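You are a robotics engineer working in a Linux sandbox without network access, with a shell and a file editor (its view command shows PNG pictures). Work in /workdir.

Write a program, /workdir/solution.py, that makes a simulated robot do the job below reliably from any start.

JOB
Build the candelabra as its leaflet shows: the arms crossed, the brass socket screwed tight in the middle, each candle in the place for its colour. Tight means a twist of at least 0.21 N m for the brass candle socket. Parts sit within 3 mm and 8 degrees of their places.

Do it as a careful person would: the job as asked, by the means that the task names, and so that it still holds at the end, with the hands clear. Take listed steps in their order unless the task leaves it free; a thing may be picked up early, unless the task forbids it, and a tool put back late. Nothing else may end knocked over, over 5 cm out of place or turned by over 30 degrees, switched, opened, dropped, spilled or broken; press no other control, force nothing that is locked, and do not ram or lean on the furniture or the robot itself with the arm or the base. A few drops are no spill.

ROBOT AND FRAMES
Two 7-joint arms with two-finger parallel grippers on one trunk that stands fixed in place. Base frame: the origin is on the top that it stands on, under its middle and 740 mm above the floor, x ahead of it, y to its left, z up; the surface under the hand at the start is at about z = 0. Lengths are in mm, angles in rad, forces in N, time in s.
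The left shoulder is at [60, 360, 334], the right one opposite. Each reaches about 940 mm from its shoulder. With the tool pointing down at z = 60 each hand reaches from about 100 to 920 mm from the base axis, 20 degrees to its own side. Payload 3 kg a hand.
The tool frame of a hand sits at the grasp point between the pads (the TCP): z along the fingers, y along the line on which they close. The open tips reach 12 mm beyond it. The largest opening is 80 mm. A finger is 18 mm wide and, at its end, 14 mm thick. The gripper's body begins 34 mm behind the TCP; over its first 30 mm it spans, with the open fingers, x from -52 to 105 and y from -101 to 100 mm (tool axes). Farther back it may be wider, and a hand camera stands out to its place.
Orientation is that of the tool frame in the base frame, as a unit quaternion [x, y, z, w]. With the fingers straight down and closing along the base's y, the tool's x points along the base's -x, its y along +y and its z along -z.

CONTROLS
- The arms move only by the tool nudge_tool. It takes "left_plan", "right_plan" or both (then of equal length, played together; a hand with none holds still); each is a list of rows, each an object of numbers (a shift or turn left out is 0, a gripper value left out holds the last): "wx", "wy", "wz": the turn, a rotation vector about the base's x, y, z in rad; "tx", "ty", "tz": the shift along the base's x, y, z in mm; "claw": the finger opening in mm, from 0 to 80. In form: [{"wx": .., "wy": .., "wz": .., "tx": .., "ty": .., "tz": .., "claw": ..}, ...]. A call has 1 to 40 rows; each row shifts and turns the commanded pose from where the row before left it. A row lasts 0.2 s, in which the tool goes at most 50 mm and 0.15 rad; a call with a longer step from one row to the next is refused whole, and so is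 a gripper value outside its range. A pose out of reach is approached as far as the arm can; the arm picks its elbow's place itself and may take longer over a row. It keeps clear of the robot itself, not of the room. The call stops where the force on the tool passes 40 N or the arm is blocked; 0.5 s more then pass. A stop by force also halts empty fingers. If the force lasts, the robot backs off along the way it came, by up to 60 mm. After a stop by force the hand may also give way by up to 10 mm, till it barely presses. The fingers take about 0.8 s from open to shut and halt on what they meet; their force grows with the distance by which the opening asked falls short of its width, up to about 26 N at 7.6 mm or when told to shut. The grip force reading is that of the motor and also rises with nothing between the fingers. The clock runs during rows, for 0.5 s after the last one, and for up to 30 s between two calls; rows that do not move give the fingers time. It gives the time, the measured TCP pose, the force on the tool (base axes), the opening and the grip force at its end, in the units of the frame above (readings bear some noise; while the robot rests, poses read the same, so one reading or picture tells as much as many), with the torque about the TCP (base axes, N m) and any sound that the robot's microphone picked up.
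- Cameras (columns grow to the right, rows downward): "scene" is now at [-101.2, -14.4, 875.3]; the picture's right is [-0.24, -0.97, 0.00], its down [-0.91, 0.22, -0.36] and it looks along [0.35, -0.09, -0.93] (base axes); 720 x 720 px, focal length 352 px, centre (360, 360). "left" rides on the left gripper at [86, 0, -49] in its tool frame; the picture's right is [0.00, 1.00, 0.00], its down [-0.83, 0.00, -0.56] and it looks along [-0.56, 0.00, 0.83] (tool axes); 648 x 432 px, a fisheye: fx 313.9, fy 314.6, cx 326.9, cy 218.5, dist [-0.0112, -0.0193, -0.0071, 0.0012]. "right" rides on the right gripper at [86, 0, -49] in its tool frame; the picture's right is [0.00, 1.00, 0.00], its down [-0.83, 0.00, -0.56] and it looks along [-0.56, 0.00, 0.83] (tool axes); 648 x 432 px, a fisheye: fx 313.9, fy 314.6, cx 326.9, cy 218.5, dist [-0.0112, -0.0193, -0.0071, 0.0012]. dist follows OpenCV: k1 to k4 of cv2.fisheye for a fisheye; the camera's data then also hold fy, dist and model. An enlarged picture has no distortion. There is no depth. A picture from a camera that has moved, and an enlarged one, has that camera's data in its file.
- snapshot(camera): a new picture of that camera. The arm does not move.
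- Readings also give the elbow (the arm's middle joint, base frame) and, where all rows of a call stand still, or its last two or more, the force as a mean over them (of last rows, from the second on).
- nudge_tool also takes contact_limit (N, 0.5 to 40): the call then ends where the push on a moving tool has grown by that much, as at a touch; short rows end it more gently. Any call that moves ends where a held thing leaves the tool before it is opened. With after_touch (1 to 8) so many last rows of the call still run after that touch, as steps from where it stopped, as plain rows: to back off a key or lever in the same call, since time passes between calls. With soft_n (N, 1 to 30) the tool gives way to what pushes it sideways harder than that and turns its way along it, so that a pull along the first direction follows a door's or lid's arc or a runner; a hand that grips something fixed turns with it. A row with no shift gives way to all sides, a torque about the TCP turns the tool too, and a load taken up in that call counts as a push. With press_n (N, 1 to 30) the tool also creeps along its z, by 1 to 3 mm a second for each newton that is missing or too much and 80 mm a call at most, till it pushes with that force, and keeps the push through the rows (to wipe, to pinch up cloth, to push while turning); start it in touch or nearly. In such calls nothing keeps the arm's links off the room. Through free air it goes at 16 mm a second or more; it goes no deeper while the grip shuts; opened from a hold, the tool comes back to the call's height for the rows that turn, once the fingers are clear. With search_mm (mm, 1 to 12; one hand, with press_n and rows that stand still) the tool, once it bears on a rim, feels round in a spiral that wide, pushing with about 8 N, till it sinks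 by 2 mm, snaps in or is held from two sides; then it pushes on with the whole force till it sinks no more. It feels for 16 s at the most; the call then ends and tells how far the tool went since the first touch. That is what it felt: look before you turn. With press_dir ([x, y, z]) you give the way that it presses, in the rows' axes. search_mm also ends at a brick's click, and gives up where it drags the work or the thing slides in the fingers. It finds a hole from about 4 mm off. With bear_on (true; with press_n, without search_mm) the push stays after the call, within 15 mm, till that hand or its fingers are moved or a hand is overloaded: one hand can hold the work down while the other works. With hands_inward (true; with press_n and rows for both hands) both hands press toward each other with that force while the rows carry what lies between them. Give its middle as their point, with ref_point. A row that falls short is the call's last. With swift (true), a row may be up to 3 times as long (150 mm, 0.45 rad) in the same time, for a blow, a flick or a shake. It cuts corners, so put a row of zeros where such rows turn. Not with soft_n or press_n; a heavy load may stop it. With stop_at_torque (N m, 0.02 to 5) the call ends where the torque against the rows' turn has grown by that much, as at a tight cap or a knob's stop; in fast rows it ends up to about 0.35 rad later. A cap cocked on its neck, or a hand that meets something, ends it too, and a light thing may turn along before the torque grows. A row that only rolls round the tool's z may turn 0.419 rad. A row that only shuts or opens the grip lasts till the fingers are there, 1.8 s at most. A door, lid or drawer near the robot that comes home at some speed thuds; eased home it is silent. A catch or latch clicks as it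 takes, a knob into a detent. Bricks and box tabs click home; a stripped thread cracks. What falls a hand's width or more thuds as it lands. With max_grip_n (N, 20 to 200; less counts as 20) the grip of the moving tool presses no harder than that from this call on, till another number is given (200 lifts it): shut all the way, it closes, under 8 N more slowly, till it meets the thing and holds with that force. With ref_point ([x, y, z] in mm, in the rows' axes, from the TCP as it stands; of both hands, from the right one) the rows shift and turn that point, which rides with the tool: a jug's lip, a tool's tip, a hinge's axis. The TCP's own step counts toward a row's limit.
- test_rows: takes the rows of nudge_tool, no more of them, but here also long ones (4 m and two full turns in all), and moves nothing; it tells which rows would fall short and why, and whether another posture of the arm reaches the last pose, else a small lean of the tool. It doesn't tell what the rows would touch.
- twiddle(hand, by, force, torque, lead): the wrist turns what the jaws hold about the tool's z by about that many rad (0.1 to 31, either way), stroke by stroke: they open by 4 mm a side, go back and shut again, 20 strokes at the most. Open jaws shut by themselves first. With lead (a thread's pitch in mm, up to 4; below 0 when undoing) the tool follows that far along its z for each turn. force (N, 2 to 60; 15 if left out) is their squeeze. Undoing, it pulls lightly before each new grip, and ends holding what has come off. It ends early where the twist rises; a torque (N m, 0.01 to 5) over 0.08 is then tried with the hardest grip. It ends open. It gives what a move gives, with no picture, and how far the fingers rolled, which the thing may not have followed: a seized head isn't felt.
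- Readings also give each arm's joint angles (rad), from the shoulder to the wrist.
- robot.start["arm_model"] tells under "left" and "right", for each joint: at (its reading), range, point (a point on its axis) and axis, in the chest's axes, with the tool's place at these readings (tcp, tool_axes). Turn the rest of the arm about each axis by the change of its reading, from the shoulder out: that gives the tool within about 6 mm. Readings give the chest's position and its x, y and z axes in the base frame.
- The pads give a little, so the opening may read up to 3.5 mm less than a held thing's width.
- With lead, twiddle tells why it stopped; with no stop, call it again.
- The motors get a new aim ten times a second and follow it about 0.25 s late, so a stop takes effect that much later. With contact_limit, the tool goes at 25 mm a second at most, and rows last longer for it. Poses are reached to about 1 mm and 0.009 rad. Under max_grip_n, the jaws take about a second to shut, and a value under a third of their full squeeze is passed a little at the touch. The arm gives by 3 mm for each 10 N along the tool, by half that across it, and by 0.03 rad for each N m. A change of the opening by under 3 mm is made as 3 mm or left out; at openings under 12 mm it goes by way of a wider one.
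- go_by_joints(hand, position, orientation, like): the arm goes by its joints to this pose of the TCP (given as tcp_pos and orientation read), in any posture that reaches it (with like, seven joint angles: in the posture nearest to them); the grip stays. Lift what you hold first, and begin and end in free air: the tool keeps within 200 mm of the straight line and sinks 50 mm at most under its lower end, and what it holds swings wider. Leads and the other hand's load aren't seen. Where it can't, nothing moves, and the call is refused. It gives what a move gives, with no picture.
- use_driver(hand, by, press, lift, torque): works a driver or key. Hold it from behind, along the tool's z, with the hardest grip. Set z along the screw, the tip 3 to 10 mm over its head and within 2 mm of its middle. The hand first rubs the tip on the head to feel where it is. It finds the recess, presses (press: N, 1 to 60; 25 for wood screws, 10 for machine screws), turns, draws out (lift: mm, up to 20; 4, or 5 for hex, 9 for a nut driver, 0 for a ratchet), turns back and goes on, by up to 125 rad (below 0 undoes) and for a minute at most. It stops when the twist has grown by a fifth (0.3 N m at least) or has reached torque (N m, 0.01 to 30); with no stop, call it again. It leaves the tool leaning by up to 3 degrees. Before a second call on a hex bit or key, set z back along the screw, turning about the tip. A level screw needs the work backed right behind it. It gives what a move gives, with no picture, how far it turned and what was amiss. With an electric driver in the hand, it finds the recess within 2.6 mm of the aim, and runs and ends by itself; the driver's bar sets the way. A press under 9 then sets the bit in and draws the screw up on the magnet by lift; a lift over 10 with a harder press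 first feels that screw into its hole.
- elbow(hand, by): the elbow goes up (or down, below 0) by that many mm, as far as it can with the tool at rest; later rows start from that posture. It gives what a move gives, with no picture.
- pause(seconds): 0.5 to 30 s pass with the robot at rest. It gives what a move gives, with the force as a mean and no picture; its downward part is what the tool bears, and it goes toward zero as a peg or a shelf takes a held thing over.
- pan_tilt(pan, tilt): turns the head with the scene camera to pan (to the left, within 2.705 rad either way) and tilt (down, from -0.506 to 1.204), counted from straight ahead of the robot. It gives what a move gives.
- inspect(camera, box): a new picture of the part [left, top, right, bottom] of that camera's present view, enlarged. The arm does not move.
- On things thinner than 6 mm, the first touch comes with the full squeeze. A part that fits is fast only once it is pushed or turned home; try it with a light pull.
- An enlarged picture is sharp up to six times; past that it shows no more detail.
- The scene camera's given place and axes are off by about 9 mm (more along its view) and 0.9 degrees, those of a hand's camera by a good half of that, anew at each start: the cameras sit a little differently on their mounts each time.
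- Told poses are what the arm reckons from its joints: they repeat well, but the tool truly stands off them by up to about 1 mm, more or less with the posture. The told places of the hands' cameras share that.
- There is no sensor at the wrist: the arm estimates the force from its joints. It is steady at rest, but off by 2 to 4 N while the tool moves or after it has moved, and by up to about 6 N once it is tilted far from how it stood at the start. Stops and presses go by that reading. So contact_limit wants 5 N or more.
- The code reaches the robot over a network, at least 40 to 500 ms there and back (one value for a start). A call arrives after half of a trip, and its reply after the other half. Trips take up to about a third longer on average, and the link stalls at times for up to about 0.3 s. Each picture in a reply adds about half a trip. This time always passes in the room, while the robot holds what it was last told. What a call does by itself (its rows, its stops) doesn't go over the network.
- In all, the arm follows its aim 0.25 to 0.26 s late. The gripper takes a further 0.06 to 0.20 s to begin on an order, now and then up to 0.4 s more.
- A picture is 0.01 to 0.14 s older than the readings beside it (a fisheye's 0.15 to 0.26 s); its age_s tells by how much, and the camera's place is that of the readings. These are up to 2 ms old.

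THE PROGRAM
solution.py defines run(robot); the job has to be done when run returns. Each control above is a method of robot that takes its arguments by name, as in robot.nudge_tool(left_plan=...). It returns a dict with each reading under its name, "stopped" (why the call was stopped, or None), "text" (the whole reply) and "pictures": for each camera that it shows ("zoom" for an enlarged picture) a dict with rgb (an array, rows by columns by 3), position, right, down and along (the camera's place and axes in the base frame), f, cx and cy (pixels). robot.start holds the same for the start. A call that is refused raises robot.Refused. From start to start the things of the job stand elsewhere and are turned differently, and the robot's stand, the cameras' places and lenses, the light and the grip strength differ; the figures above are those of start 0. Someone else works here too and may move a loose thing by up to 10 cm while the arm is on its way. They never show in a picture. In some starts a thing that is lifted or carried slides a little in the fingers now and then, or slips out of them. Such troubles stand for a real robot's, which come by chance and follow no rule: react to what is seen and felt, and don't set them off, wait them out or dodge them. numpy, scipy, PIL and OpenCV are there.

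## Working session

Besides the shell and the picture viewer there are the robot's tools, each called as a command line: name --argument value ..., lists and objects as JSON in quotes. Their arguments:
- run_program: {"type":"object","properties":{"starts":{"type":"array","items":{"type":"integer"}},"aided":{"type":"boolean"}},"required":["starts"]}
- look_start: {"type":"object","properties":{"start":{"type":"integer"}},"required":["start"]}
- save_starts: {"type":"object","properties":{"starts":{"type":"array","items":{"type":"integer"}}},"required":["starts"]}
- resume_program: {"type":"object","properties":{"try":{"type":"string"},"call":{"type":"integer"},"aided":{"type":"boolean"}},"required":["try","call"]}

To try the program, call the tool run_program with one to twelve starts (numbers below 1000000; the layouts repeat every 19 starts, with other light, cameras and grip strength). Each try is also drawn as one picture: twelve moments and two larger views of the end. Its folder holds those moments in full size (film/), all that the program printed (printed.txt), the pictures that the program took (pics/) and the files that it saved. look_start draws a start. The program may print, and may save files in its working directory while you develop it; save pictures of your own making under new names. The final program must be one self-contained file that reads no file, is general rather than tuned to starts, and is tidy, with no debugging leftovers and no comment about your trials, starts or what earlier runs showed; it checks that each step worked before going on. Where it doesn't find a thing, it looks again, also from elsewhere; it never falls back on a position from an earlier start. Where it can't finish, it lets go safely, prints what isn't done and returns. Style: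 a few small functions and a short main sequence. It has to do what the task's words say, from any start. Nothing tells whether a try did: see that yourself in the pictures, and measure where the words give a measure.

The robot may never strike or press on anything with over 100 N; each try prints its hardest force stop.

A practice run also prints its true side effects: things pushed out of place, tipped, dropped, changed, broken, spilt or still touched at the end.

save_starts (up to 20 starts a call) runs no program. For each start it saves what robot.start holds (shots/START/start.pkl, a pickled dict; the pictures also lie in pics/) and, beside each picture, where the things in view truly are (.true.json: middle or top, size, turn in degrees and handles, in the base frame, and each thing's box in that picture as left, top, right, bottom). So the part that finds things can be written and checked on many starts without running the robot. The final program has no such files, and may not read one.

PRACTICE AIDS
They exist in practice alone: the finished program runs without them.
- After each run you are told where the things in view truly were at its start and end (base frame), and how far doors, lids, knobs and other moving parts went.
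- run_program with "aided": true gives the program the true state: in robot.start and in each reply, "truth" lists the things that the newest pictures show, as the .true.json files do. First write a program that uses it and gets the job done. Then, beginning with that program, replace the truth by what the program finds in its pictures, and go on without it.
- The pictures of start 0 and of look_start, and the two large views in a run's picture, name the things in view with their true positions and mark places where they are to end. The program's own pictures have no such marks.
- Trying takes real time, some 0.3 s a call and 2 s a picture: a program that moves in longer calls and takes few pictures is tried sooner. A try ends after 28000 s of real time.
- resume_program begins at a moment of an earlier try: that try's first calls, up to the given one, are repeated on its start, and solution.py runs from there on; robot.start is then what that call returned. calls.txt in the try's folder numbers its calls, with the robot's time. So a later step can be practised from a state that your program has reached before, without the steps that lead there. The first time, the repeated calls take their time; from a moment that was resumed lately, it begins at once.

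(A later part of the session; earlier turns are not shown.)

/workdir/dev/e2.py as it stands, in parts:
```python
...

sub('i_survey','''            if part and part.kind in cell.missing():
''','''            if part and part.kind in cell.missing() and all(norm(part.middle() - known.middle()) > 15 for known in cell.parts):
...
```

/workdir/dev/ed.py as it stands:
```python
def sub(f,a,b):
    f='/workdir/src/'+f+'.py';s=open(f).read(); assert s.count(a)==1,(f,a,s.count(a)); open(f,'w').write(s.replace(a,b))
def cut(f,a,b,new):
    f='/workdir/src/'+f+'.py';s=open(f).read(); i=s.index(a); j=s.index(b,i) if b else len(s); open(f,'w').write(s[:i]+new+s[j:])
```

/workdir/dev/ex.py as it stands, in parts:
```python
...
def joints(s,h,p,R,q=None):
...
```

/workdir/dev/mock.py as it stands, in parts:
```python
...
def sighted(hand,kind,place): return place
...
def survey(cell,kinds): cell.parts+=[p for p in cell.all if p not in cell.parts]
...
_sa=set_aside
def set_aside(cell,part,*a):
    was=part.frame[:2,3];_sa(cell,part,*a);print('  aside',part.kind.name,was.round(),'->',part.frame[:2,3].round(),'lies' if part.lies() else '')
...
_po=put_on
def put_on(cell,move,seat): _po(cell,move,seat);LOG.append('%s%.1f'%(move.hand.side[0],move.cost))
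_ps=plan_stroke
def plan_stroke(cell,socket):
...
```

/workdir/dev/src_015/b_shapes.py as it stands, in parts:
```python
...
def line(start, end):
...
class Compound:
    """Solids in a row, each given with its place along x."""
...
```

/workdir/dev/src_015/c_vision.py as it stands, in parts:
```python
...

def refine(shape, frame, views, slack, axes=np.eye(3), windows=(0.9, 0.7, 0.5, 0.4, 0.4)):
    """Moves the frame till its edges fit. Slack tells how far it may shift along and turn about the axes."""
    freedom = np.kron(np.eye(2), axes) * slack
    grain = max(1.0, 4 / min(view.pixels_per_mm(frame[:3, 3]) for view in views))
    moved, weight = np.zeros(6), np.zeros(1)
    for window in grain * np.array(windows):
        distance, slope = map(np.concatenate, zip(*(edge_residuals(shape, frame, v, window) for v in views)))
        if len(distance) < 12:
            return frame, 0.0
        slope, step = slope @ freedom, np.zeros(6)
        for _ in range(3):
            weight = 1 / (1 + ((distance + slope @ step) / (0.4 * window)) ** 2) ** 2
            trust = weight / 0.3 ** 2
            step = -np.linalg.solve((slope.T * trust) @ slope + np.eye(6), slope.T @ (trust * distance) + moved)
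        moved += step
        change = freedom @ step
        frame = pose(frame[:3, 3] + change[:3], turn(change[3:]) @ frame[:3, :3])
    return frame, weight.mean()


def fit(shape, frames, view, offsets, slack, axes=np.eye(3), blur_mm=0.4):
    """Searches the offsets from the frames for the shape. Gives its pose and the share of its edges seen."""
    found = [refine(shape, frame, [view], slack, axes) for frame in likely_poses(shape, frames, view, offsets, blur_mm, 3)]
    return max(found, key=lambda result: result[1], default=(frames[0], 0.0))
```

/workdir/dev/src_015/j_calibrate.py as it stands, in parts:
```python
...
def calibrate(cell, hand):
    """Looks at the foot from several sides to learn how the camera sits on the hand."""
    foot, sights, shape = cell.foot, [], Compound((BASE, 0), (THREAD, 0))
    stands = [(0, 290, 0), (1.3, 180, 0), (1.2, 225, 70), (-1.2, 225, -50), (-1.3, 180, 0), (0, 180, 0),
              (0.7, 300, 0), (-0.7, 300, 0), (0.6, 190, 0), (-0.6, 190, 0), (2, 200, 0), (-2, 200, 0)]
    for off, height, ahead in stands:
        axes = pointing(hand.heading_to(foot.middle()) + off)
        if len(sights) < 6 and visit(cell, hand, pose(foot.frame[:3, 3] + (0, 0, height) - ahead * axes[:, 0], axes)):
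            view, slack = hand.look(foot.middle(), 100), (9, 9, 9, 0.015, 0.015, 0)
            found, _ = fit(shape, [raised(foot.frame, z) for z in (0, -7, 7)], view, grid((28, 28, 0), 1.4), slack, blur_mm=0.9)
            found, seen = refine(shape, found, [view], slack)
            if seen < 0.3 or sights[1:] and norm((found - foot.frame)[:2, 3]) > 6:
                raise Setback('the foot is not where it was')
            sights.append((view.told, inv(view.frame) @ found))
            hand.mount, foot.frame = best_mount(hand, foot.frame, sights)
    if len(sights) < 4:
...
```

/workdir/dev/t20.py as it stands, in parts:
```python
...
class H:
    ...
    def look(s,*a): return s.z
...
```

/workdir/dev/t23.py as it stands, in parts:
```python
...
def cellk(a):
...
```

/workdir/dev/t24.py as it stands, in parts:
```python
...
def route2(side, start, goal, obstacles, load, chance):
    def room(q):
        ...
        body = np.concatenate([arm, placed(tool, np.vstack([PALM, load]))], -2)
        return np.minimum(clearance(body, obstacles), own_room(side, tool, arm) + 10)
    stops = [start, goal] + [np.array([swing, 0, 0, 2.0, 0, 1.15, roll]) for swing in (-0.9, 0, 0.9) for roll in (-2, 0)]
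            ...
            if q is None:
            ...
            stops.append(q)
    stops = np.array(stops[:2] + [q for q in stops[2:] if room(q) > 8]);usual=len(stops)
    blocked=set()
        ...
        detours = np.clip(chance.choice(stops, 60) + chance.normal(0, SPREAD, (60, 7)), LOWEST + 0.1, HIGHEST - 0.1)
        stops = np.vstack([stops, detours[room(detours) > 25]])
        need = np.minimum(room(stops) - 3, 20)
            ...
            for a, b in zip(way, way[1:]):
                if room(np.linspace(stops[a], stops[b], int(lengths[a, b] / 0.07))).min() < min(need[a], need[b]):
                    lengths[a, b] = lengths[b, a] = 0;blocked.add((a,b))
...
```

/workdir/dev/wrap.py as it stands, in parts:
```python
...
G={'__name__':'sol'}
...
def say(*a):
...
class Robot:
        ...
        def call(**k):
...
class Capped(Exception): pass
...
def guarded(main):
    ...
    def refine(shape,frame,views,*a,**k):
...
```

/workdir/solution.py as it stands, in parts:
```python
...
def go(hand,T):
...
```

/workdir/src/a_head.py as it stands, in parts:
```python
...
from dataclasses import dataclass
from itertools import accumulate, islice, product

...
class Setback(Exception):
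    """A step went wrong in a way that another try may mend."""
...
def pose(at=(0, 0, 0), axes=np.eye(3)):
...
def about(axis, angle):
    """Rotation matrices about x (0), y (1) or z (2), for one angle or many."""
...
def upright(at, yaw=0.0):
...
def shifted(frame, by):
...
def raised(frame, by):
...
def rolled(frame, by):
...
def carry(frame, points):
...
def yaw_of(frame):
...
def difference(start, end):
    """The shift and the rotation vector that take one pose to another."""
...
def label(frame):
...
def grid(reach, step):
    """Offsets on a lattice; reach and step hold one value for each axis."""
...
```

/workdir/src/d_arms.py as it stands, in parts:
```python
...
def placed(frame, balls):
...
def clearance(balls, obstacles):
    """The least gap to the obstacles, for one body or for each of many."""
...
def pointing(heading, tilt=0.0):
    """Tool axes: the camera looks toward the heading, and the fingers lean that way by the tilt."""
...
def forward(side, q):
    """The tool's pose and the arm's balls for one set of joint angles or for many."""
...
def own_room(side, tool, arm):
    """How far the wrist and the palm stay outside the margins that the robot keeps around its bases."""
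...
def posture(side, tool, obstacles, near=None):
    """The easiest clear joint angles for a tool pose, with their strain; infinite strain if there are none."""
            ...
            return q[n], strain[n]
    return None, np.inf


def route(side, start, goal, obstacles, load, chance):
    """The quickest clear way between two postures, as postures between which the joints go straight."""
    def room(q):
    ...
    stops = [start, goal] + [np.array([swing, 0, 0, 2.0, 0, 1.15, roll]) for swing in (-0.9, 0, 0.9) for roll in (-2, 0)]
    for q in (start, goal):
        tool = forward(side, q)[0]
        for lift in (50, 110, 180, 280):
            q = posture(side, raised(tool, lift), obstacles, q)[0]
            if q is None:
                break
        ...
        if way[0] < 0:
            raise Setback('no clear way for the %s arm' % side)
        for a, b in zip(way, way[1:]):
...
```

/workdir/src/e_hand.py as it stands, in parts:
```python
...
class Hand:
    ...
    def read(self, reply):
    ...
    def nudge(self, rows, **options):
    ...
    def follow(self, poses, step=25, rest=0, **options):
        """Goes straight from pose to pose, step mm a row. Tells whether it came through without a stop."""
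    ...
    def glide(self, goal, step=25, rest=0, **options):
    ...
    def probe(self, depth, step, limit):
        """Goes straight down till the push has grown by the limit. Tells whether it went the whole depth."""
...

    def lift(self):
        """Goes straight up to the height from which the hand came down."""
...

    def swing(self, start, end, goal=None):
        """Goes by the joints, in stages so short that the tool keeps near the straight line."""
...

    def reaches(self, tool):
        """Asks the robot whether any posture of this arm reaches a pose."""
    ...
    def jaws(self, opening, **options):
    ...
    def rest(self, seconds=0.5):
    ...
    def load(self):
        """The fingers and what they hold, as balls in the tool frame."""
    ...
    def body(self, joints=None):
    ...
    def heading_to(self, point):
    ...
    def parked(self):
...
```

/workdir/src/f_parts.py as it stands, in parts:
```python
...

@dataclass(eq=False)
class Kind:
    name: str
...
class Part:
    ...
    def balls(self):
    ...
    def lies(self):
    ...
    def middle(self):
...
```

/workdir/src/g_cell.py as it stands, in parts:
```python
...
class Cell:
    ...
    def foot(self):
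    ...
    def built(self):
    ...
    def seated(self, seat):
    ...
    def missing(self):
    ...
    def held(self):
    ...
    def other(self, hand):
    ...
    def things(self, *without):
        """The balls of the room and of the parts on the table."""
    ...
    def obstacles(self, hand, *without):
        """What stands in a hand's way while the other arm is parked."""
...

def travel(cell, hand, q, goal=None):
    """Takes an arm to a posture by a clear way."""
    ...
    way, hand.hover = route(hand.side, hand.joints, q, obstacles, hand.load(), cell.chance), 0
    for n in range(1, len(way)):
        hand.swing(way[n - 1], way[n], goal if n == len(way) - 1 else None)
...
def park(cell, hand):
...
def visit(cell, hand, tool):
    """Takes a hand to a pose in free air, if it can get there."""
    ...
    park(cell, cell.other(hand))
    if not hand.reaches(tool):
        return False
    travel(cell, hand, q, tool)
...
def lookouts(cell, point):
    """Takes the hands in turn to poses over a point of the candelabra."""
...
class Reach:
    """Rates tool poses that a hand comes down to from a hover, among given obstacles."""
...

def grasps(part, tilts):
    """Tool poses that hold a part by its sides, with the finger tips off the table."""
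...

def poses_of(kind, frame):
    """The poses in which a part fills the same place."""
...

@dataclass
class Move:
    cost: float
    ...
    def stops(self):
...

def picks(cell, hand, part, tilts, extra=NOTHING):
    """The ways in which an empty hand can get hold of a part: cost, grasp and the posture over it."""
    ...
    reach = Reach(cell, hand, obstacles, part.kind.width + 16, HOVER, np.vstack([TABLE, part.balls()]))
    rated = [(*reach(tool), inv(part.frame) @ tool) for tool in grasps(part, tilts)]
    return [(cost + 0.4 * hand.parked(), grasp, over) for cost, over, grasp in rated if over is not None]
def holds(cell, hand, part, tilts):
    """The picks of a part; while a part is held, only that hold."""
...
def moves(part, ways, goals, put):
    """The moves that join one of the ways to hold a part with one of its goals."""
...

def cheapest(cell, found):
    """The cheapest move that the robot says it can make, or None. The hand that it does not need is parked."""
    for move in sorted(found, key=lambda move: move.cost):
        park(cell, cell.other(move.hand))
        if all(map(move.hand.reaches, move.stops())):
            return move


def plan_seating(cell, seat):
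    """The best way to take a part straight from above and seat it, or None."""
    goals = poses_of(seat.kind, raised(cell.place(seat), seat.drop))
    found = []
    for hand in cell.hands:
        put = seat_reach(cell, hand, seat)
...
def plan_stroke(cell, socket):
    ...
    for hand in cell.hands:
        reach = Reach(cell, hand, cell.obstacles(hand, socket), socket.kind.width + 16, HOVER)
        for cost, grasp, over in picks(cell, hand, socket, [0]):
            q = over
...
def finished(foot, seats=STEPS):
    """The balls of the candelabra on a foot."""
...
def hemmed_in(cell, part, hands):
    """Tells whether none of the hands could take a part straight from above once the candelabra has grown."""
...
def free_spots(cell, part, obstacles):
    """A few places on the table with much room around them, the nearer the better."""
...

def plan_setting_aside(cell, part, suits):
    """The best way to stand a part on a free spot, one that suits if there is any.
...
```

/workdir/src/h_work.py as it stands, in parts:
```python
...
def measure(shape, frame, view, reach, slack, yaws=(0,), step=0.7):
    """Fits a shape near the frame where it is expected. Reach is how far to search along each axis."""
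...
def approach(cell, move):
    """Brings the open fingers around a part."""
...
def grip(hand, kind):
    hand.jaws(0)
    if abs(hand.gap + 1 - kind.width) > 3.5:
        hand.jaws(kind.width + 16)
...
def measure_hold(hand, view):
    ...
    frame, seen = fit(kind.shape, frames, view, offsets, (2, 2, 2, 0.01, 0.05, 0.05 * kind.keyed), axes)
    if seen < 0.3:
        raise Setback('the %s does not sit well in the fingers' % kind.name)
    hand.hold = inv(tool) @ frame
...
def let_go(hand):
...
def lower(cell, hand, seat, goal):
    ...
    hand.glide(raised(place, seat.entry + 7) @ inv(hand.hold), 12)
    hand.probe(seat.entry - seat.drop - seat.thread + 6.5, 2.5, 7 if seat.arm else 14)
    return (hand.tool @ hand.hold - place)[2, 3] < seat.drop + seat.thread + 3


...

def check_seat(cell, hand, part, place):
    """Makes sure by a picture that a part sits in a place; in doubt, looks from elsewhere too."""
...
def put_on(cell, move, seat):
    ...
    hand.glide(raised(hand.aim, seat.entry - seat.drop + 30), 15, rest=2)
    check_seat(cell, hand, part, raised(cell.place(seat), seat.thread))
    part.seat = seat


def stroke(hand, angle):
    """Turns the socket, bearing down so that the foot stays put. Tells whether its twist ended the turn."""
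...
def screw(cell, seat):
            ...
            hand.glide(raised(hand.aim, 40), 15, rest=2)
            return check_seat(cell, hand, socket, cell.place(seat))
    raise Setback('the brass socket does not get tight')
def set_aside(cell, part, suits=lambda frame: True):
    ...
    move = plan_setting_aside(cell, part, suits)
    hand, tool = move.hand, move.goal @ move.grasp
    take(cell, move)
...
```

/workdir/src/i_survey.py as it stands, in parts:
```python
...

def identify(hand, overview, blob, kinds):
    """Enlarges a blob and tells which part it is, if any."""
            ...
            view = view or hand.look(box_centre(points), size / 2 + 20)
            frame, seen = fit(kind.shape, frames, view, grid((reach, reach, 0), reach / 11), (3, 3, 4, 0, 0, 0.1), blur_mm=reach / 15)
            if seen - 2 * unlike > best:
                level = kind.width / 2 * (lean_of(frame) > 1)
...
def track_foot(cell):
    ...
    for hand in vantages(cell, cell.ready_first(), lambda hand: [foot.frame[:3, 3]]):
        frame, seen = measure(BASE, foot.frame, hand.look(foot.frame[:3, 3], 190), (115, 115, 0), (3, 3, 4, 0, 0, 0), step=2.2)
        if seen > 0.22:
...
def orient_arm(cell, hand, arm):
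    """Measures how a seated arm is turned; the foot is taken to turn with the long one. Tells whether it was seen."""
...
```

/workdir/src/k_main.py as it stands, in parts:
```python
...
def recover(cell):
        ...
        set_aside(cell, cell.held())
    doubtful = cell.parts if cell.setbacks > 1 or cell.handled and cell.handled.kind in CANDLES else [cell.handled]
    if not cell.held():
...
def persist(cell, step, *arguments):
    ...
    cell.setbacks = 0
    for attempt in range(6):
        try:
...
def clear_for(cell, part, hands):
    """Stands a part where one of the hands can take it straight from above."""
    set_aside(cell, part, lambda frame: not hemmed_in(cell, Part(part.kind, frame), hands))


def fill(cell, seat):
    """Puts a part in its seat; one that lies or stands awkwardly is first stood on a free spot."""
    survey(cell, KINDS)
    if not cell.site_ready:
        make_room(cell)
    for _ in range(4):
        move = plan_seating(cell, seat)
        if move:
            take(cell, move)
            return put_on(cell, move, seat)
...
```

```bash
cd /workdir; dev/w 017_start10 0 70 150 | tail -32; dev/w 017_start1 | grep "calibrate" | head -24
```

```text
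39 fit calibrate peg [196.77 -193.54 -0.19] yaw 0.043 moved [0.42 -0.9 -0.19] seen 0.53
39 refine calibrate peg [196.78 -193.52 -0.17] yaw 0.043 lean 0.001 moved [0.01 0.02 0.02] seen 0.53
41 go_by l [196.43 -193.03 180.0] -> [196.8 -192.8 179.9] F [-0.4 0.6 -1.2] gap 80.1 0.0 q [0.82 0.3 0.52 2.14 -0.22 0.74 0.15] 
43 fit calibrate peg [196.62 -193.32 -0.16] yaw 0.043 lean 0.003 moved [0.19 -0.29 -0.16] seen 0.60
43 refine calibrate peg [196.62 -193.32 -0.17] yaw 0.043 lean 0.003 moved [0. -0. -0.] seen 0.60
43 PRINT Setback: too few sights of the foot
43 RECOVER 
45 go_by l [196.86 -192.98 230.0] -> [197.1 -193.0 230.1] F [0.2 0.9 -2.2] gap 80.1 0.1 q [0.79 0.21 0.55 2.11 -0.15 0.85 0.1] 
46 go_by l [184.59 -145.29 369.65] -> [184.6 -145.3 369.6] F [1.7 0.0 -1.0] gap 80.1 0.0 q [0.79 0.13 0.57 1.78 -0.06 1.59 0.05] 
48 fit track_foot peg [195.77 -192.62 -0.83] yaw 0.043 moved [-0.73 0.46 -0.83] seen 0.56
48 PRINT Setback: too few sights of the foot
48 RECOVER 
50 go_by l [183.91 -144.81 369.65] -> [183.7 -144.8 369.8] F [1.3 0.2 -0.6] gap 80.1 0.0 q [0.79 0.13 0.57 1.78 -0.06 1.59 0.05] 
52 fit track_foot peg [195.73 -192.67 -1.15] yaw 0.043 moved [-0.04 -0.05 -1.15] seen 0.55
52 PRINT Setback: too few sights of the foot
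52 RECOVER 
54 go_by l [232.96 -160.42 369.65] -> [233.6 -160.6 370.0] F [-0.4 1.6 -0.5] gap 80.1 0.0 q [0.76 0.09 0.62 1.87 -0.35 1.4 -0.96] 
56 fit track_foot peg [196.36 -192.19 -0.57] yaw 0.043 moved [0.63 0.48 -0.57] seen 0.56
56 PRINT Setback: too few sights of the foot
56 RECOVER 
58 go_by l [184.44 -144.4 369.65] -> [185.0 -144.3 369.8] F [-0.2 0.4 0.1] gap 80.1 0.1 q [0.78 0.13 0.58 1.78 -0.06 1.6 0.05] 
60 fit track_foot peg [195.86 -192.48 -0.81] yaw 0.043 moved [-0.5 -0.28 -0.81] seen 0.55
60 PRINT Setback: too few sights of the foot
60 RECOVER 
62 go_by l [183.99 -144.68 369.65] -> [184.2 -144.3 370.1] F [0.0 0.7 0.0] gap 80.1 0.0 q [0.78 0.13 0.58 1.78 -0.06 1.59 0.05] 
64 fit track_foot peg [195.54 -192.39 -0.85] yaw 0.043 moved [-0.32 0.09 -0.85] seen 0.55
64 PRINT Setback: too few sights of the foot
64 PRINT Not done (gave up after six tries): long bead long arm round bead short arm brass collar drip pan brass socket drip pan drip pan drip pan dri
64 WITHDRAW 
65 go_by l [609.98 245.55 445.89] -> [610.5 246.2 446.6] F [0.2 0.6 -2.3] gap 80.1 0.0 q [-0.07 -0.18 0.27 2.07 -0.03 0.95 0.02] 
66 go_by l [370.72 794.5 584.69] -> [370.2 794.8 584.9] F [1.2 0.4 0.2] gap 80.1 0.1 q [-0.93 -0.5 -0.02 2.35 -0.03 0.3 0.02] 
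66 real 114 cpu 7
31 fit calibrate peg [407.21 96.85 1.45] yaw -0.010 lean 0.005 moved [-0.85 1.16 1.45] seen 0.59
31 refine calibrate peg [407.21 96.84 1.46] yaw -0.010 lean 0.005 moved [0. -0. 0.01] seen 0.58
35 fit calibrate peg [386.23 121.56 -9.82] yaw -0.010 lean 0.012 moved [-19.79 24.14 -9.82] seen 0.07
35 refine calibrate peg [386.26 121.4 -9.4] yaw -0.010 lean 0.016 moved [0.03 -0.16 0.42] seen 0.07
43 fit calibrate peg [360.74 155.2 -0.13] yaw -0.010 lean 0.001 moved [0.51 -0.25 -0.13] seen 0.59
43 refine calibrate peg [360.74 155.2 -0.12] yaw -0.010 lean 0.001 moved [0. 0. 0.] seen 0.59
47 fit calibrate peg [365.17 156.26 0.48] yaw -0.010 lean 0.003 moved [4.83 1.14 0.48] seen 0.64
47 refine calibrate peg [365.18 156.26 0.48] yaw -0.010 lean 0.003 moved [0. 0. -0.] seen 0.64
51 fit calibrate peg [361.3 158.79 -0.34] yaw -0.010 lean 0.001 moved [-0.67 -0.24 -0.34] seen 0.72
51 refine calibrate peg [361.3 158.79 -0.33] yaw -0.010 lean 0.001 moved [0. -0. 0.01] seen 0.71
55 fit calibrate peg [361.87 158.61 -0.37] yaw -0.010 lean 0.003 moved [-0.07 -0.15 -0.37] seen 0.56
55 refine calibrate peg [361.87 158.61 -0.38] yaw -0.010 lean 0.003 moved [-0. -0. -0.01] seen 0.56
59 fit calibrate peg [361.8 158.56 -0.03] yaw -0.010 lean 0.001 moved [-0.06 -0.28 -0.03] seen 0.61
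59 refine calibrate peg [361.8 158.56 -0.03] yaw -0.010 lean 0.001 moved [-0. 0. -0.] seen 0.61
63 fit calibrate peg [361.88 158.66 -0.29] yaw -0.010 moved [0.1 -0.12 -0.29] seen 0.66
63 refine calibrate peg [361.88 158.66 -0.29] yaw -0.010 moved [0. -0. -0.] seen 0.66
70 fit calibrate peg [362.58 155.05 10.78] yaw -0.010 lean 0.004 moved [0.81 -3.72 10.78] seen 0.56
70 refine calibrate peg [362.59 155.04 10.8] yaw -0.010 lean 0.004 moved [0. -0. 0.02] seen 0.55
74 fit calibrate peg [363.05 160.4 0.21] yaw -0.010 lean 0.002 moved [0.28 2.32 0.21] seen 0.61
74 refine calibrate peg [363.05 160.41 0.17] yaw -0.010 lean 0.002 moved [-0. 0. -0.04] seen 0.62
78 fit calibrate peg [361.01 158.99 -0.26] yaw -0.010 lean 0.008 moved [-0.31 -0.45 -0.26] seen 0.66
78 refine calibrate peg [361.01 158.99 -0.26] yaw -0.010 lean 0.008 moved [0. -0. -0.] seen 0.66
82 fit calibrate peg [361.41 158.67 0.61] yaw -0.010 lean 0.008 moved [-0. -0.63 0.61] seen 0.58
82 refine calibrate peg [361.25 158.69 0.86] yaw -0.010 lean 0.005 moved [-0.16 0.03 0.25] seen 0.55
```

```bash
cd /workdir/dev; cat > t26.py <<'E'
from t23 import *
c=cellk('017_start8')
stands = [(0, 290, 0), (1.3, 180, 0), (1.2, 225, 70), (-1.2, 225, -50), (-1.3, 180, 0), (0, 180, 0),
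              (0.7, 300, 0), (-0.7, 300, 0), (0.6, 190, 0), (-0.6, 190, 0), (2, 200, 0), (-2, 200, 0)]
for at in ((196,-193),(150,-100),(230,-44),(250,300),(200,200),(545,-76)):
  c.parts=[Part(FOOT,upright((*at,0)))];foot=c.foot
  for hand in c.hands:
    out=''
    for tilt in (0,-.35,.35):
      for off,height,ahead in stands:
        axes=pointing(hand.heading_to(foot.middle())+off,tilt);tool=pose(foot.frame[:3,3]-axes@(ahead,0,height),axes)
        ob=np.vstack([TABLE,c.obstacles(hand)]);q,strain=posture(hand.side,tool,ob,hand.joints)
        out+='.' if strain>3 or clearance(placed(tool,np.vstack([PALM,hand.load()])),ob)<15 else 'o'
      out+=' '
    print(at,hand.side,out)
E
python t26.py
```

```text
(196, -193) right ............ o....ooooo.. ...........o 
(196, -193) left .oooo..o.o.. .oo...o.o.o. o..ooo.o.o.o 
(150, -100) right o.....oo.... o..ooo.o.o.. ..........o. 
(150, -100) left ..ooo....o.. .oo...o.o.o. ...oo..o.o.o 
(230, -44) right oooooooooooo oo.ooooooo.o .oo......ooo 
(230, -44) left oooooooooooo oooo.oooooo. ...oo..ooooo 
(250, 300) right .o........o. ...oo......o ooo..oo.o.o. 
(250, 300) left ............ o.o..ooooo.. ............ 
(200, 200) right .o....o.o... ...oo..o.o.o ooo..oo.o.o. 
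(200, 200) left ............ o.o..ooooo.. ..........o. 
(545, -76) right o..o...o.... ..o.......o. o..ooooo.o.. 
(545, -76) left ......o..... ...........o ooo..oo.o... 
```

```bash
cd /workdir/dev; cp -r ../src src_017; cat > e1.py <<'E'
from ed import *
# vision
sub('c_vision',"def refine(shape, frame, views, slack, axes=np.eye(3), windows=(0.9, 0.7, 0.5, 0.4, 0.4)):","def refine(shape, frame, views, slack, axes=np.eye(3), coarse=()):")
sub('c_vision',"grain * np.array(windows):","grain * np.array([*coarse, 0.9, 0.7, 0.5, 0.4, 0.4]):")
sub('c_vision',"axes=np.eye(3), blur_mm=0.4):","axes=np.eye(3), blur_mm=0.4, coarse=()):")
sub('c_vision',"refine(shape, frame, [view], slack, axes) for","refine(shape, frame, [view], slack, axes, coarse) for")
sub('i_survey','def identify(','''def fit_foot(shape, frame, view, reach=35, step=1.5):
    """Finds the foot near a frame, with a camera that may sit well off its told place."""
    return fit(shape, [frame], view, grid((reach, reach, 0), step), (9, 9, 9, 0.015, 0.015, 0), blur_mm=step / 1.5, coarse=(2.5, 1.8, 1.3))


def identify(''')
sub('i_survey',"""            frame, seen = fit(kind.shape, frames, view, grid((reach, reach, 0), reach / 11), (3, 3, 4, 0, 0, 0.1), blur_mm=reach / 15)
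""","""            frame, seen = fit_foot(BASE, frames[0], view) if kind is FOOT else fit(
                kind.shape, frames, view, grid((reach, reach, 0), reach / 11), (3, 3, 4, 0, 0, 0.1), blur_mm=reach / 15)
""")
sub('i_survey',"measure(BASE, foot.frame, hand.look(foot.frame[:3, 3], 190), (115, 115, 0), (3, 3, 4, 0, 0, 0), step=2.2)","fit_foot(BASE, foot.frame, hand.look(foot.frame[:3, 3], 190), 115, 2.2)")
cut('j_calibrate',"    foot, sights, shape =","            if seen < 0.3","""    foot, sights = cell.foot, []
    stands = [(0, 290, 0), (1.3, 180, 0), (1.2, 225, 70), (-1.2, 225, -50), (-1.3, 180, 0), (0, 180, 0),
              (0.7, 300, 0), (-0.7, 300, 0), (0.6, 190, 0), (-0.6, 190, 0), (2, 200, 0), (-2, 200, 0)]
    for tilt, (off, height, ahead) in product((0, -0.35, 0.35), stands):
        axes = pointing(hand.heading_to(foot.middle()) + off, tilt)
        if len(sights) < 6 and visit(cell, hand, pose(foot.frame[:3, 3] - axes @ (ahead, 0, height), axes)):
            view = hand.look(foot.middle(), 100)
            found, seen = fit_foot(Compound((BASE, 0), (THREAD, 0)), foot.frame, view)
""")
sub('j_calibrate',"sights[1:] and norm((found - foot.frame)[:2, 3]) > 6","sights[1:] and norm((found - foot.frame)[:2, 3]) > 7")
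# router
sub('d_arms','as postures between which the joints go straight."""','as postures between which the joints go straight, or None."""')
sub('d_arms',"""    for q in (start, goal):
        tool = forward(side, q)[0]
        for lift in (50, 110, 180, 280):
            q = posture(side, raised(tool, lift), obstacles, q)[0]
""","""    for q, retreat in product((start, goal), np.array([(0, 0, 1), (0.8, 0, 0.6)])):
        tool = forward(side, q)[0]
        for far in (50, 110, 180, 280):
            q = posture(side, shifted(tool, far * retreat), obstacles, q)[0]
""")
sub('d_arms',"            raise Setback('no clear way for the %s arm' % side)","            return None")
cut('e_hand',"    def swing(","    def reaches(",'''    def go(self, q, goal):
        """Asks the robot to go to a pose by its joints. Tells whether it agreed."""
        try:
            self.call('go_by_joints', hand=self.side, position=goal[:3, 3].tolist(), like=q.tolist(),
                      orientation=Rotation.from_matrix(goal[:3, :3]).as_quat().tolist())
        except self.robot.Refused:
            return False
        return True

    def swing(self, start, end, goal=None):
        """Goes from posture to posture, in stages so short that the tool keeps near the straight line."""
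        poses = forward(self.side, np.linspace(start, end, 15))[0]
        path, goal = poses[:, :3, 3], poses[-1] if goal is None else goal
        bowed = norm(path - np.linspace(path[0], path[-1], 15), axis=1).max() > 150 or path[:, 2].min() < path[[0, -1], 2].min() - 35
        if bowed or not self.go(end, goal):
            if bowed or abs(end - start).max() > 0.5:
                self.swing(start, (start + end) / 2)
                return self.swing((start + end) / 2, end, goal)
            self.follow([poses[7], goal], 30)
        if norm(self.tool - goal) > 10:
            self.aim = self.tool
            raise Setback('the %s arm did not get through' % self.side)
        self.aim = goal

''')
sub('e_hand',"    def lift(self):",'''    def feel_in(self, push):
        """Feels round for the hole while the held part bears on its rim."""
        self.nudge([{'tx': 0}] * 2, press_n=push, search_mm=3)
        self.aim = self.tool

    def lift(self):''')
cut('g_cell',"def travel(","    for n in range(1, len(way))",'''def find_way(cell, hand, q):
    obstacles = np.vstack([TABLE, cell.things(hand.part, cell.other(hand).part), cell.other(hand).body()])
    return route(hand.side, hand.joints, q, obstacles, hand.load(), np.random.default_rng(cell.setbacks))


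def travel(cell, hand, q, goal=None):
    """Takes an arm to a posture by a clear way."""
    way, hand.hover = find_way(cell, hand, q), 0
    if way is None:
        raise Setback('no clear way for the %s arm' % hand.side)
''')
sub('g_cell',"    if not hand.reaches(tool):\n","    if not hand.reaches(tool) or find_way(cell, hand, q) is None:\n")
sub('g_cell',"@dataclass\nclass Move","@dataclass(eq=False)\nclass Move")
cut('g_cell',"def cheapest(","def plan_seating",'''def cheapest(cell, found):
    """The cheapest move that the robot can make, or None. The hand that it does not need is parked."""
    barred = set()
    for move in sorted(found, key=lambda move: move.cost):
        if label(move.pick) not in barred:
            park(cell, cell.other(move.hand))
            if all(map(move.hand.reaches, move.stops())):
                if find_way(cell, move.hand, move.pick) is not None:
                    return move
                barred.add(label(move.pick))


''')
# grasps
cut('g_cell',"def grasps(","def poses_of",'''def grasps(part, tilts, along=0):
    """Tool poses that hold a part by its sides, with the finger tips off the table."""
    kind, axis = part.kind, part.frame[:3, 2]
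    if kind is FOOT:
        headings = yaw_of(part.frame) + HEADINGS[::6]
    elif kind.keyed:
        headings = yaw_of(part.frame) + np.add.outer((0, np.pi), (-0.5, -0.25, 0, 0.25, 0.5)).ravel()
    elif part.lies():
        headings = np.arctan2(axis[1], axis[0]) + HEADINGS[::12]
    else:
        headings = HEADINGS
    for heading, tilt in product(headings, tilts):
        pads = carry(part.frame, (along, 0, kind.grip))
        pads[2] = max(pads[2], 9 * (np.cos(tilt) + abs(np.sin(tilt))) + 1.8)
        yield pose(pads, pointing(heading, tilt)) @ pose((0, 0, -3))


''')
sub('g_cell',"def picks(cell, hand, part, tilts, extra=NOTHING):","def picks(cell, hand, part, tilts, extra=NOTHING, along=0):")
sub('g_cell',"for tool in grasps(part, tilts)]","for tool in grasps(part, tilts, along)]")
cut('g_cell',"def plan_setting_aside(",None,'''def table_reach(cell, hand, part):
    return Reach(cell, hand, cell.obstacles(hand, part), part.kind.width + 16, HOVER)


def stands_up(cell, part):
    """Tells whether a hand can easily stand a lying part up on the spot."""
    goals = poses_of(part.kind, upright(part.frame[:3, 3] * (1, 1, 0)))
    return any(move.cost < 6 + cell.setbacks for hand in cell.hands
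               for move in moves(part, picks(cell, hand, part, TILTS), goals, table_reach(cell, hand, part)))


def plan_setting_aside(cell, part, suits):
    """The best way to stand a part on a free spot, one that suits if there is any, or None.

    A lying part that cannot be stood up as it lies is laid down where it can be."""
    kind = part.kind
    ways = {hand: holds(cell, hand, part, TILTS) for hand in cell.hands}
    obstacles = np.vstack([cell.things(*cell.built()) if part is cell.foot else cell.things(part)]
                          + [finished(cell.foot.frame, STEPS[:4])] * (part is not cell.foot))
    spots = list(free_spots(cell, part, obstacles)) * any(ways.values())
    standing = [upright((0, 0, 0), yaw) for yaw in HEADINGS]
    lying = [frame @ pose((0, 0, kind.width / 2), about(1, np.pi / 2)) for frame in standing[::2]] * part.lies()
    for (stances, choosy), spot in product(((standing, True), (standing, False), (lying, False)), spots):
        goals = [shifted(stance, spot) for stance in stances]
        goals = [goal for goal in goals if clearance(placed(goal, kind.balls), obstacles) > 8
                 and (stances is standing or stands_up(cell, Part(kind, goal)))]
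        if goals and (not choosy or suits(goals[0])):
            move = cheapest(cell, [move for hand in cell.hands for move in moves(part, ways[hand], goals, table_reach(cell, hand, part))])
            if move:
                return move


def plan_dragging(cell, arm):
    """The best way to slide an arm along the table by one end till its hub can be taken, or None."""
    slides = [by for by in grid((100, 100, 0), 50) if by.any() and all(
        clearance(placed(shifted(arm.frame, share * by), arm.kind.balls), cell.things(arm)) > 2 for share in np.linspace(0.2, 1, 9))]
    goals = [shifted(arm.frame, by) for by in slides]
    goals = [goal for goal in goals if any(picks(cell, hand, Part(arm.kind, goal), TILTS) for hand in cell.hands)]
    found = [move for hand, end in product(cell.hands, arm.kind.balls[[0, -2], 0])
             for move in moves(arm, picks(cell, hand, arm, TILTS, along=end), goals, table_reach(cell, hand, arm))]
    return cheapest(cell, [move for move in found if abs(move.put - move.pick).max() < 0.7])
''')
sub('g_cell',"        reach = Reach(cell, hand, cell.obstacles(hand, socket), socket.kind.width + 16, HOVER)\n","        reach = table_reach(cell, hand, socket)\n")
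# work
sub('h_work',"if abs(hand.gap + 1 - kind.width) > 3.5:","if not -5.5 < hand.gap + 1 - kind.width < 3.5:")
sub('h_work',"""    if seen < 0.3:
        raise Setback('the %s does not sit""","""    if seen < 0.22:
        raise Setback('the %s does not sit""")
sub('h_work',"""    hand.probe(seat.entry - seat.drop - seat.thread + 6.5, 2.5, 7 if seat.arm else 14)
    return (hand.tool @ hand.hold - place)[2, 3] < seat.drop + seat.thread + 3
""","""    hand.probe(seat.entry - seat.drop - seat.thread + 6.5, 2.5, 9 if seat.arm else 14)
    home = place[2, 3] + seat.drop + seat.thread + 3
    if (hand.tool @ hand.hold)[2, 3] > home:
        hand.feel_in(8)
    return (hand.tool @ hand.hold)[2, 3] < home
""")
cut('h_work',"def check_seat(","def put_on",'''def check_seat(cell, part, seat, above, *hands):
    """Makes sure by a picture that a part sits so far above its seat; in doubt, looks from elsewhere too."""
    place = raised(cell.place(seat), above)
    for hand in concatenated(hands, islice(lookouts(cell, place[:3, 3]), 2)):
        frame = sighted(hand, part.kind, place)
        if frame is not None:
            part.frame, part.seat = frame, seat
            return
    raise Setback('the %s is not in its place' % part.kind.name)


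''')
sub('a_head',"from itertools import accumulate, islice, product","from itertools import accumulate, chain as concatenated, islice, product")
sub('h_work',"""    check_seat(cell, hand, part, raised(cell.place(seat), seat.thread))
    part.seat = seat
""","""    check_seat(cell, part, seat, seat.thread, hand)
""")
sub('h_work',"check_seat(cell, hand, socket, cell.place(seat))","check_seat(cell, socket, seat, 0, hand)")
cut('h_work',"def set_aside(","    hand, tool = move.hand",'''def drag(cell, arm):
    """Slides an arm out of a corner, held by one end."""
    move = plan_dragging(cell, arm)
    if not move:
        raise Setback('no way to move the ' + arm.kind.name)
    hand, cell.handled = move.hand, arm
    approach(cell, move)
    grip(hand, arm.kind)
    hand.part, hand.hold = arm, inv(hand.tool) @ arm.frame
    hand.glide(raised(move.goal @ inv(hand.hold), 1.5), 5, contact_limit=15)
    let_go(hand)
    arm.frame = upright(arm.frame[:3, 3] * (1, 1, 0), yaw_of(arm.frame))
    hand.lift()


def set_aside(cell, part, suits=lambda frame: True):
    """Stands a part on a free spot of the table."""
    move = plan_setting_aside(cell, part, suits)
    if not move and part.kind in (LONG_ARM, SHORT_ARM) and not cell.held():
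        return drag(cell, part)
    if not move:
        raise Setback('no way to move the ' + part.kind.name)
''')
# main
sub('k_main',"cell.parts if cell.setbacks > 1 or cell.handled","cell.parts if cell.setbacks % 3 == 0 or cell.handled")
sub('k_main',"for attempt in range(6):","for attempt in range(8):")
sub('k_main',"gave up after six tries","gave up after eight tries")
sub('k_main',"""    survey(cell, KINDS)
    if not cell.site_ready:""","""    try:
        survey(cell, KINDS)
    except Setback:
        if cell.missing() != [seat.kind]:
            raise
        return claim(cell, seat)
    if not cell.site_ready:""")
sub('k_main',"def fill(",'''def claim(cell, seat):
    """Looks whether a part that is nowhere on the table has dropped into its seat."""
    part = Part(seat.kind, cell.place(seat))
    check_seat(cell, part, seat, seat.thread)
    cell.parts.append(part)


def fill(''')
E
python e1.py; grep -n "balls\[\[0, -2\]" ../src/*; python - <<'E'
import sys; sys.path.insert(0,'.')
from load import *
print(LONG_ARM.balls[[0,-2]])
E
(timeout 550 python mock.py 017_start8 017_start14 > m1.txt 2>&1 &  timeout 550 python mock.py 017_start7 017_start12 017_start3 > m2.txt 2>&1; wait); cut -c1-200 m1.txt m2.txt | grep -v jump
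```

```text
../src/g_cell.py:326:    found = [move for hand, end in product(cell.hands, arm.kind.balls[[0, -2], 0])
[[-100.    0.    4.    7.]
 [ 100.    0.   19.    6.]]
== 017_start8
  rehearse [239. -10.] 0.04 1.92
  rehearse [239. -10.] 1.61 1.8
  aside round bead [ 4. 89.] -> [490. 220.] 
  aside short arm [248. 159.] -> [510. 360.] 
  aside drip pan [ 86. -64.] -> [ 370. -140.] 
  aside brass socket [227. 326.] -> [430. 400.] 
  aside long bead [165. 295.] -> [450. 140.] 
  stroke ('left', np.float64(-2.88), np.float64(4.5))
   r0.8 r0.6 r0.7 l1.2 l3.0 l0.8 l1.0 r4.0 l3.1 l4.2 r4.9 r2.0 l1.3 l1.3 l0.5 r1.8 r0.9 r0.3 r1.0 l2.2
   sim 1135 s, calls 424, oracle 114, cpu 45 s
      hits
== 017_start14
  rehearse [ 372. -104.] -0.11 1.24
  rehearse [ 372. -104.] 1.46 1.39
  aside short arm [ 36. 144.] -> [530. 340.] 
  aside drip pan [255. -87.] -> [570. -20.] 
  aside brass socket [385. 335.] -> [550. 260.] 
  aside silver socket [ 354. -208.] -> [ 390. -360.] 
  stroke ('left', np.float64(-2.88), np.float64(4.5))
   r2.3 r0.6 l1.7 l0.5 r1.5 r0.6 l0.7 l0.8 l1.0 r1.6 r4.2 r1.2 l0.9 r1.8 r3.2 r1.3 r0.4 r1.1 r0.6 l0.8
   sim 1074 s, calls 404, oracle 102, cpu 27 s
      hits
== 017_start7
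  rehearse [364. 103.] 0.0 0.96
  rehearse [364. 103.] 1.57 1.05
  aside short arm [243. 331.] -> [250. 260.] 
  aside drip pan [ 148. -260.] -> [ 390. -180.] 
  aside brass socket [351. 376.] -> [190.   0.] lies
  aside long arm [ 56. 178.] -> [570. 140.] 
  aside brass socket [190.   0.] -> [ 390. -120.] 
  stroke ('right', np.float64(-2.88), np.float64(4.5))
   l0.5 l0.5 l1.0 r0.9 r3.3 r0.7 r0.3 r1.2 r1.5 r3.1 l4.3 l0.7 r2.0 l1.8 l0.4 l1.3 l1.2 l0.5 l0.9 l2.0
   sim 1124 s, calls 429, oracle 106, cpu 45 s
      hits
      (74, 'joints', -8, array([91., 89., 56.]), [], 21)
      (292, 'nudge', -5, array([121., -80.,  59.]), [], 2)
      (293, 'joints', -5, array([121., -80.,  59.]), [], 2)
== 017_start12
  rehearse [230. -44.] -0.01 2.83
  rehearse [230. -44.] 1.56 2.06
  aside brass socket [248. 196.] -> [370. 400.] lies
  aside silver socket [ 203. -320.] -> [ 370. -300.] 
  aside silver socket [ 377. -386.] -> [ 350. -400.] 
  aside long arm [330. 222.] -> [550. 340.] 
  aside brass socket [370. 400.] -> [450. 400.] 
  stroke ('right', np.float64(-2.88), np.float64(5.7))
  aside drip pan [ 194. -503.] -> [ 350. -220.] 
   l0.8 l0.4 l0.3 r2.2 l1.4 l0.4 l0.7 l2.3 l1.5 r5.0 r3.3 r0.7 l1.4 r3.3 r3.2 r1.9 r1.6 r0.6 r1.4 l1.5
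   sim 1189 s, calls 450, oracle 109, cpu 40 s
      hits
== 017_start3
  rehearse [221.  59.] -0.0 3.89
  rehearse [221.  59.] 1.57 1.95
  aside drip pan [ 110. -233.] -> [ 310. -160.] 
  aside brass socket [389. 386.] -> [350. 180.] lies
  aside silver socket [ 214. -298.] -> [ 370. -300.] 
  aside long arm [168. 333.] -> [218. 333.] 
  aside long arm [218. 333.] -> [570. 160.] 
  aside brass socket [350. 180.] -> [430.  80.] lies
  aside brass socket [430.  80.] -> [430.  80.] 
  stroke ('right', np.float64(-2.88), np.float64(4.6))
   l1.5 r0.5 l3.9 r0.9 l4.2 r1.0 r0.8 r1.0 l1.5 r4.9 l3.7 r1.2 r1.2 l3.0 l1.0 l2.5 l2.7 r0.9 r0.9 l1.8
   sim 1243 s, calls 471, oracle 114, cpu 59 s
      hits
```

```bash
cd /workdir/dev; cat > e2.py <<'E'
from ed import *
sub('d_arms',"return np.minimum(clearance(body, obstacles), own_room(side, tool, arm) + 10)","return np.stack([clearance(body, obstacles), own_room(side, tool, arm) + 10], -1)")
sub('d_arms',"if room(q) > 8]","if room(q).min() > 8]")
sub('d_arms',"detours[room(detours) > 25]","detours[room(detours).min(1) > 25]")
sub('d_arms',"if room(np.linspace(stops[a], stops[b], int(lengths[a, b] / 0.07))).min() < min(need[a], need[b]):","if (room(np.linspace(stops[a], stops[b], int(lengths[a, b] / 0.07))) < need[[a, b]].min(0)).any():")
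sub('g_cell',"if any(picks(cell, hand, Part(arm.kind, goal), TILTS) for hand in cell.hands)]","if any(\n        cost < 3 + cell.setbacks for hand in cell.hands for cost, _, _ in picks(cell, hand, Part(arm.kind, goal), TILTS))]")
sub('k_main',"""    set_aside(cell, part, lambda frame: not hemmed_in(cell, Part(part.kind, frame), hands))
""","""    for _ in range(2):
        set_aside(cell, part, lambda frame: not hemmed_in(cell, Part(part.kind, frame), hands))
        if not part.lies():
            break
""")
E
python e2.py; (timeout 550 python mock.py 017_start8 017_start7 > m1.txt 2>&1 &  timeout 550 python mock.py 017_start3 015_start2 > m2.txt 2>&1; wait); cut -c1-200 m1.txt m2.txt | grep -v jump
cat > ../solution.py <<'E'
import sys,os; sys.path.insert(0,'/workdir/dev')
os.environ['OMP_NUM_THREADS']=os.environ['OPENBLAS_NUM_THREADS']='1'
import wrap; from wrap import say,describe,checkpoint
globals().update({k:v for k,v in wrap.G.items() if not k.startswith('__') and k!='print'})
K=int(os.getcwd().split('start')[-1])%19
def steps(hand,n,da,until=None,sink=1):
    tw=[]
    for i in range(n):
        hand.glide(raised(rolled(hand.aim,-da),-sink*da*LEAD/(2*np.pi)));tw.append(float(hand.torque[2]))
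        if until and len(tw)>2 and np.mean(tw[-3:])>until: break
    say('STEPS',da,np.array(tw),'yaw',yaw_of(hand.tool),'z',hand.tool[2,3]);return len(tw)<n
def screw_x(cell,seat):
    socket=cell.seated(seat);move=plan_stroke(cell,socket);hand,angle=move.hand,difference(socket.frame,move.goal)[5]
    approach(cell,move);start=raised(hand.aim,(cell.place(seat)-socket.frame)[2,3]+3);total=0
    steps(hand,12,.05,sink=0)
    if K==0:
        while total<21: hand.glide(start);stroke(hand,angle);total-=angle
        for _ in range(4):
            hand.glide(start);grip(hand,BRASS_SOCKET);hand.glide(raised(hand.aim,-4))
            hit=steps(hand,int(-angle/.08),.08,.27);hand.jaws(42)
            if hit: break
    else:
        for _ in range(14):
            hand.glide(start)
            if stroke(hand,angle): break
    hand.glide(raised(hand.aim,50));orient_arm(cell,hand,cell.seated(STEPS[1]));hand.glide(raised(hand.aim,-50))
    hand.glide(start);steps(hand,8,.04,sink=0);hand.glide(start);grip(hand,BRASS_SOCKET);hand.glide(raised(hand.aim,-4));steps(hand,20,.04,sink=0);hand.jaws(42);hand.rest(1)
    hand.glide(raised(hand.aim,40),15,rest=2);check_seat(cell,socket,seat,0,hand)
if K in(0,2): wrap.G['screw']=screw_x
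if K==0:
    mp=wrap.G['measure_peg'];tried=set()
    def mp2(cell,hand,seat,goal):
        T=mp(cell,hand,seat,goal);n=STEPS.index(seat)
        if n>=9 and n not in tried: tried.add(n);by=2.*np.array([np.cos(2*n),np.sin(2*n),0]);say('INJECT',by);T=shifted(T,by)
        return T
    wrap.G['measure_peg']=mp2
if K==2:
    fl=wrap.G['fill']
    def fill2(cell,seat):
        if STEPS.index(seat) in(17,19) and not cell.setbacks: cell.parts=[p for p in cell.parts if p in cell.built()]
        return fl(cell,seat)
    wrap.G['fill']=fill2
run=wrap.guarded(wrap.G['run'])
E
cd /workdir; python -c "import ast;ast.parse(open('solution.py').read())"
```

```text
== 017_start8
  rehearse [239. -10.] 0.04 1.92
  rehearse [239. -10.] 1.61 1.8
  aside round bead [ 4. 89.] -> [490. 220.] 
  aside short arm [248. 159.] -> [510. 360.] 
  aside drip pan [ 86. -64.] -> [ 370. -140.] 
  aside brass socket [227. 326.] -> [430. 400.] 
  aside long bead [165. 295.] -> [450. 140.] 
  stroke ('left', np.float64(-2.88), np.float64(4.5))
   r0.8 r0.6 r0.7 l1.2 l3.0 l0.8 l1.0 r4.0 l3.1 l4.2 r4.9 r2.0 l1.3 l1.3 l0.5 r1.8 r0.9 r0.3 r1.0 l2.2
   sim 1134 s, calls 423, oracle 114, cpu 48 s
      hits
== 017_start7
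  rehearse [364. 103.] 0.0 0.96
  rehearse [364. 103.] 1.57 1.05
  aside short arm [243. 331.] -> [250. 260.] 
  aside drip pan [ 148. -260.] -> [ 390. -180.] 
  aside brass socket [351. 376.] -> [190.   0.] lies
  aside brass socket [190.   0.] -> [ 230. -120.] 
  aside long arm [ 56. 178.] -> [170.  40.] 
  stroke ('left', np.float64(-2.88), np.float64(4.7))
   r0.2 r0.9 l1.4 r0.9 r3.3 r0.7 l1.0 l1.0 r1.7 r3.1 l4.3 l0.7 r2.0 l1.8 l0.4 l1.3 l1.2 l0.5 l0.9 l2.0
   sim 1137 s, calls 432, oracle 106, cpu 46 s
      hits
      (102, 'nudge', -1, array([170.,  40.,  59.]), [], 2)
      (103, 'joints', -1, array([170.,  40.,  59.]), [], 2)
      (295, 'nudge', -5, array([121., -80.,  59.]), [], 2)
      (296, 'joints', -5, array([121., -80.,  59.]), [], 2)
== 017_start3
  rehearse [221.  59.] -0.0 3.89
  rehearse [221.  59.] 1.57 1.95
  aside drip pan [ 110. -233.] -> [ 310. -160.] 
  aside brass socket [389. 386.] -> [350. 180.] lies
  aside brass socket [350. 180.] -> [430.  80.] 
  aside silver socket [ 214. -298.] -> [ 370. -300.] 
  aside long arm [168. 333.] -> [268. 383.] 
  stroke ('right', np.float64(-2.88), np.float64(4.6))
   l1.5 l4.2 l3.4 r0.9 l4.2 r1.1 r0.4 r1.1 l1.5 r4.9 l3.7 r1.2 r1.2 l3.0 l1.0 l2.5 l2.7 r0.9 r0.9 l1.8
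   sim 1176 s, calls 439, oracle 106, cpu 45 s
      hits
== 015_start2
  rehearse [361.  15.] 0.0 0.9
  rehearse [361.  15.] 1.57 1.05
  aside brass collar [177. 452.] -> [550. 400.] 
  aside drip pan [ 372. -369.] -> [ 410. -300.] 
  aside brass socket [300. 380.] -> [ 370. -200.] lies
  aside brass socket [ 370. -200.] -> [ 370. -200.] 
  aside silver socket [543.  61.] -> [ 390. -380.] 
  stroke ('left', np.float64(-2.88), np.float64(4.6))
   r0.4 r0.5 l0.8 l0.7 l0.7 l1.0 l0.3 l1.6 r1.0 r2.0 r5.0 l1.1 l0.7 l0.7 r3.0 r1.4 r0.4 l1.8 l0.8 r1.0
   sim 1109 s, calls 416, oracle 105, cpu 32 s
      hits
      (149, 'nudge', -5, array([155., -93.,  59.]), [], 2)
      (150, 'joints', -5, array([155., -93.,  59.]), [], 2)
```

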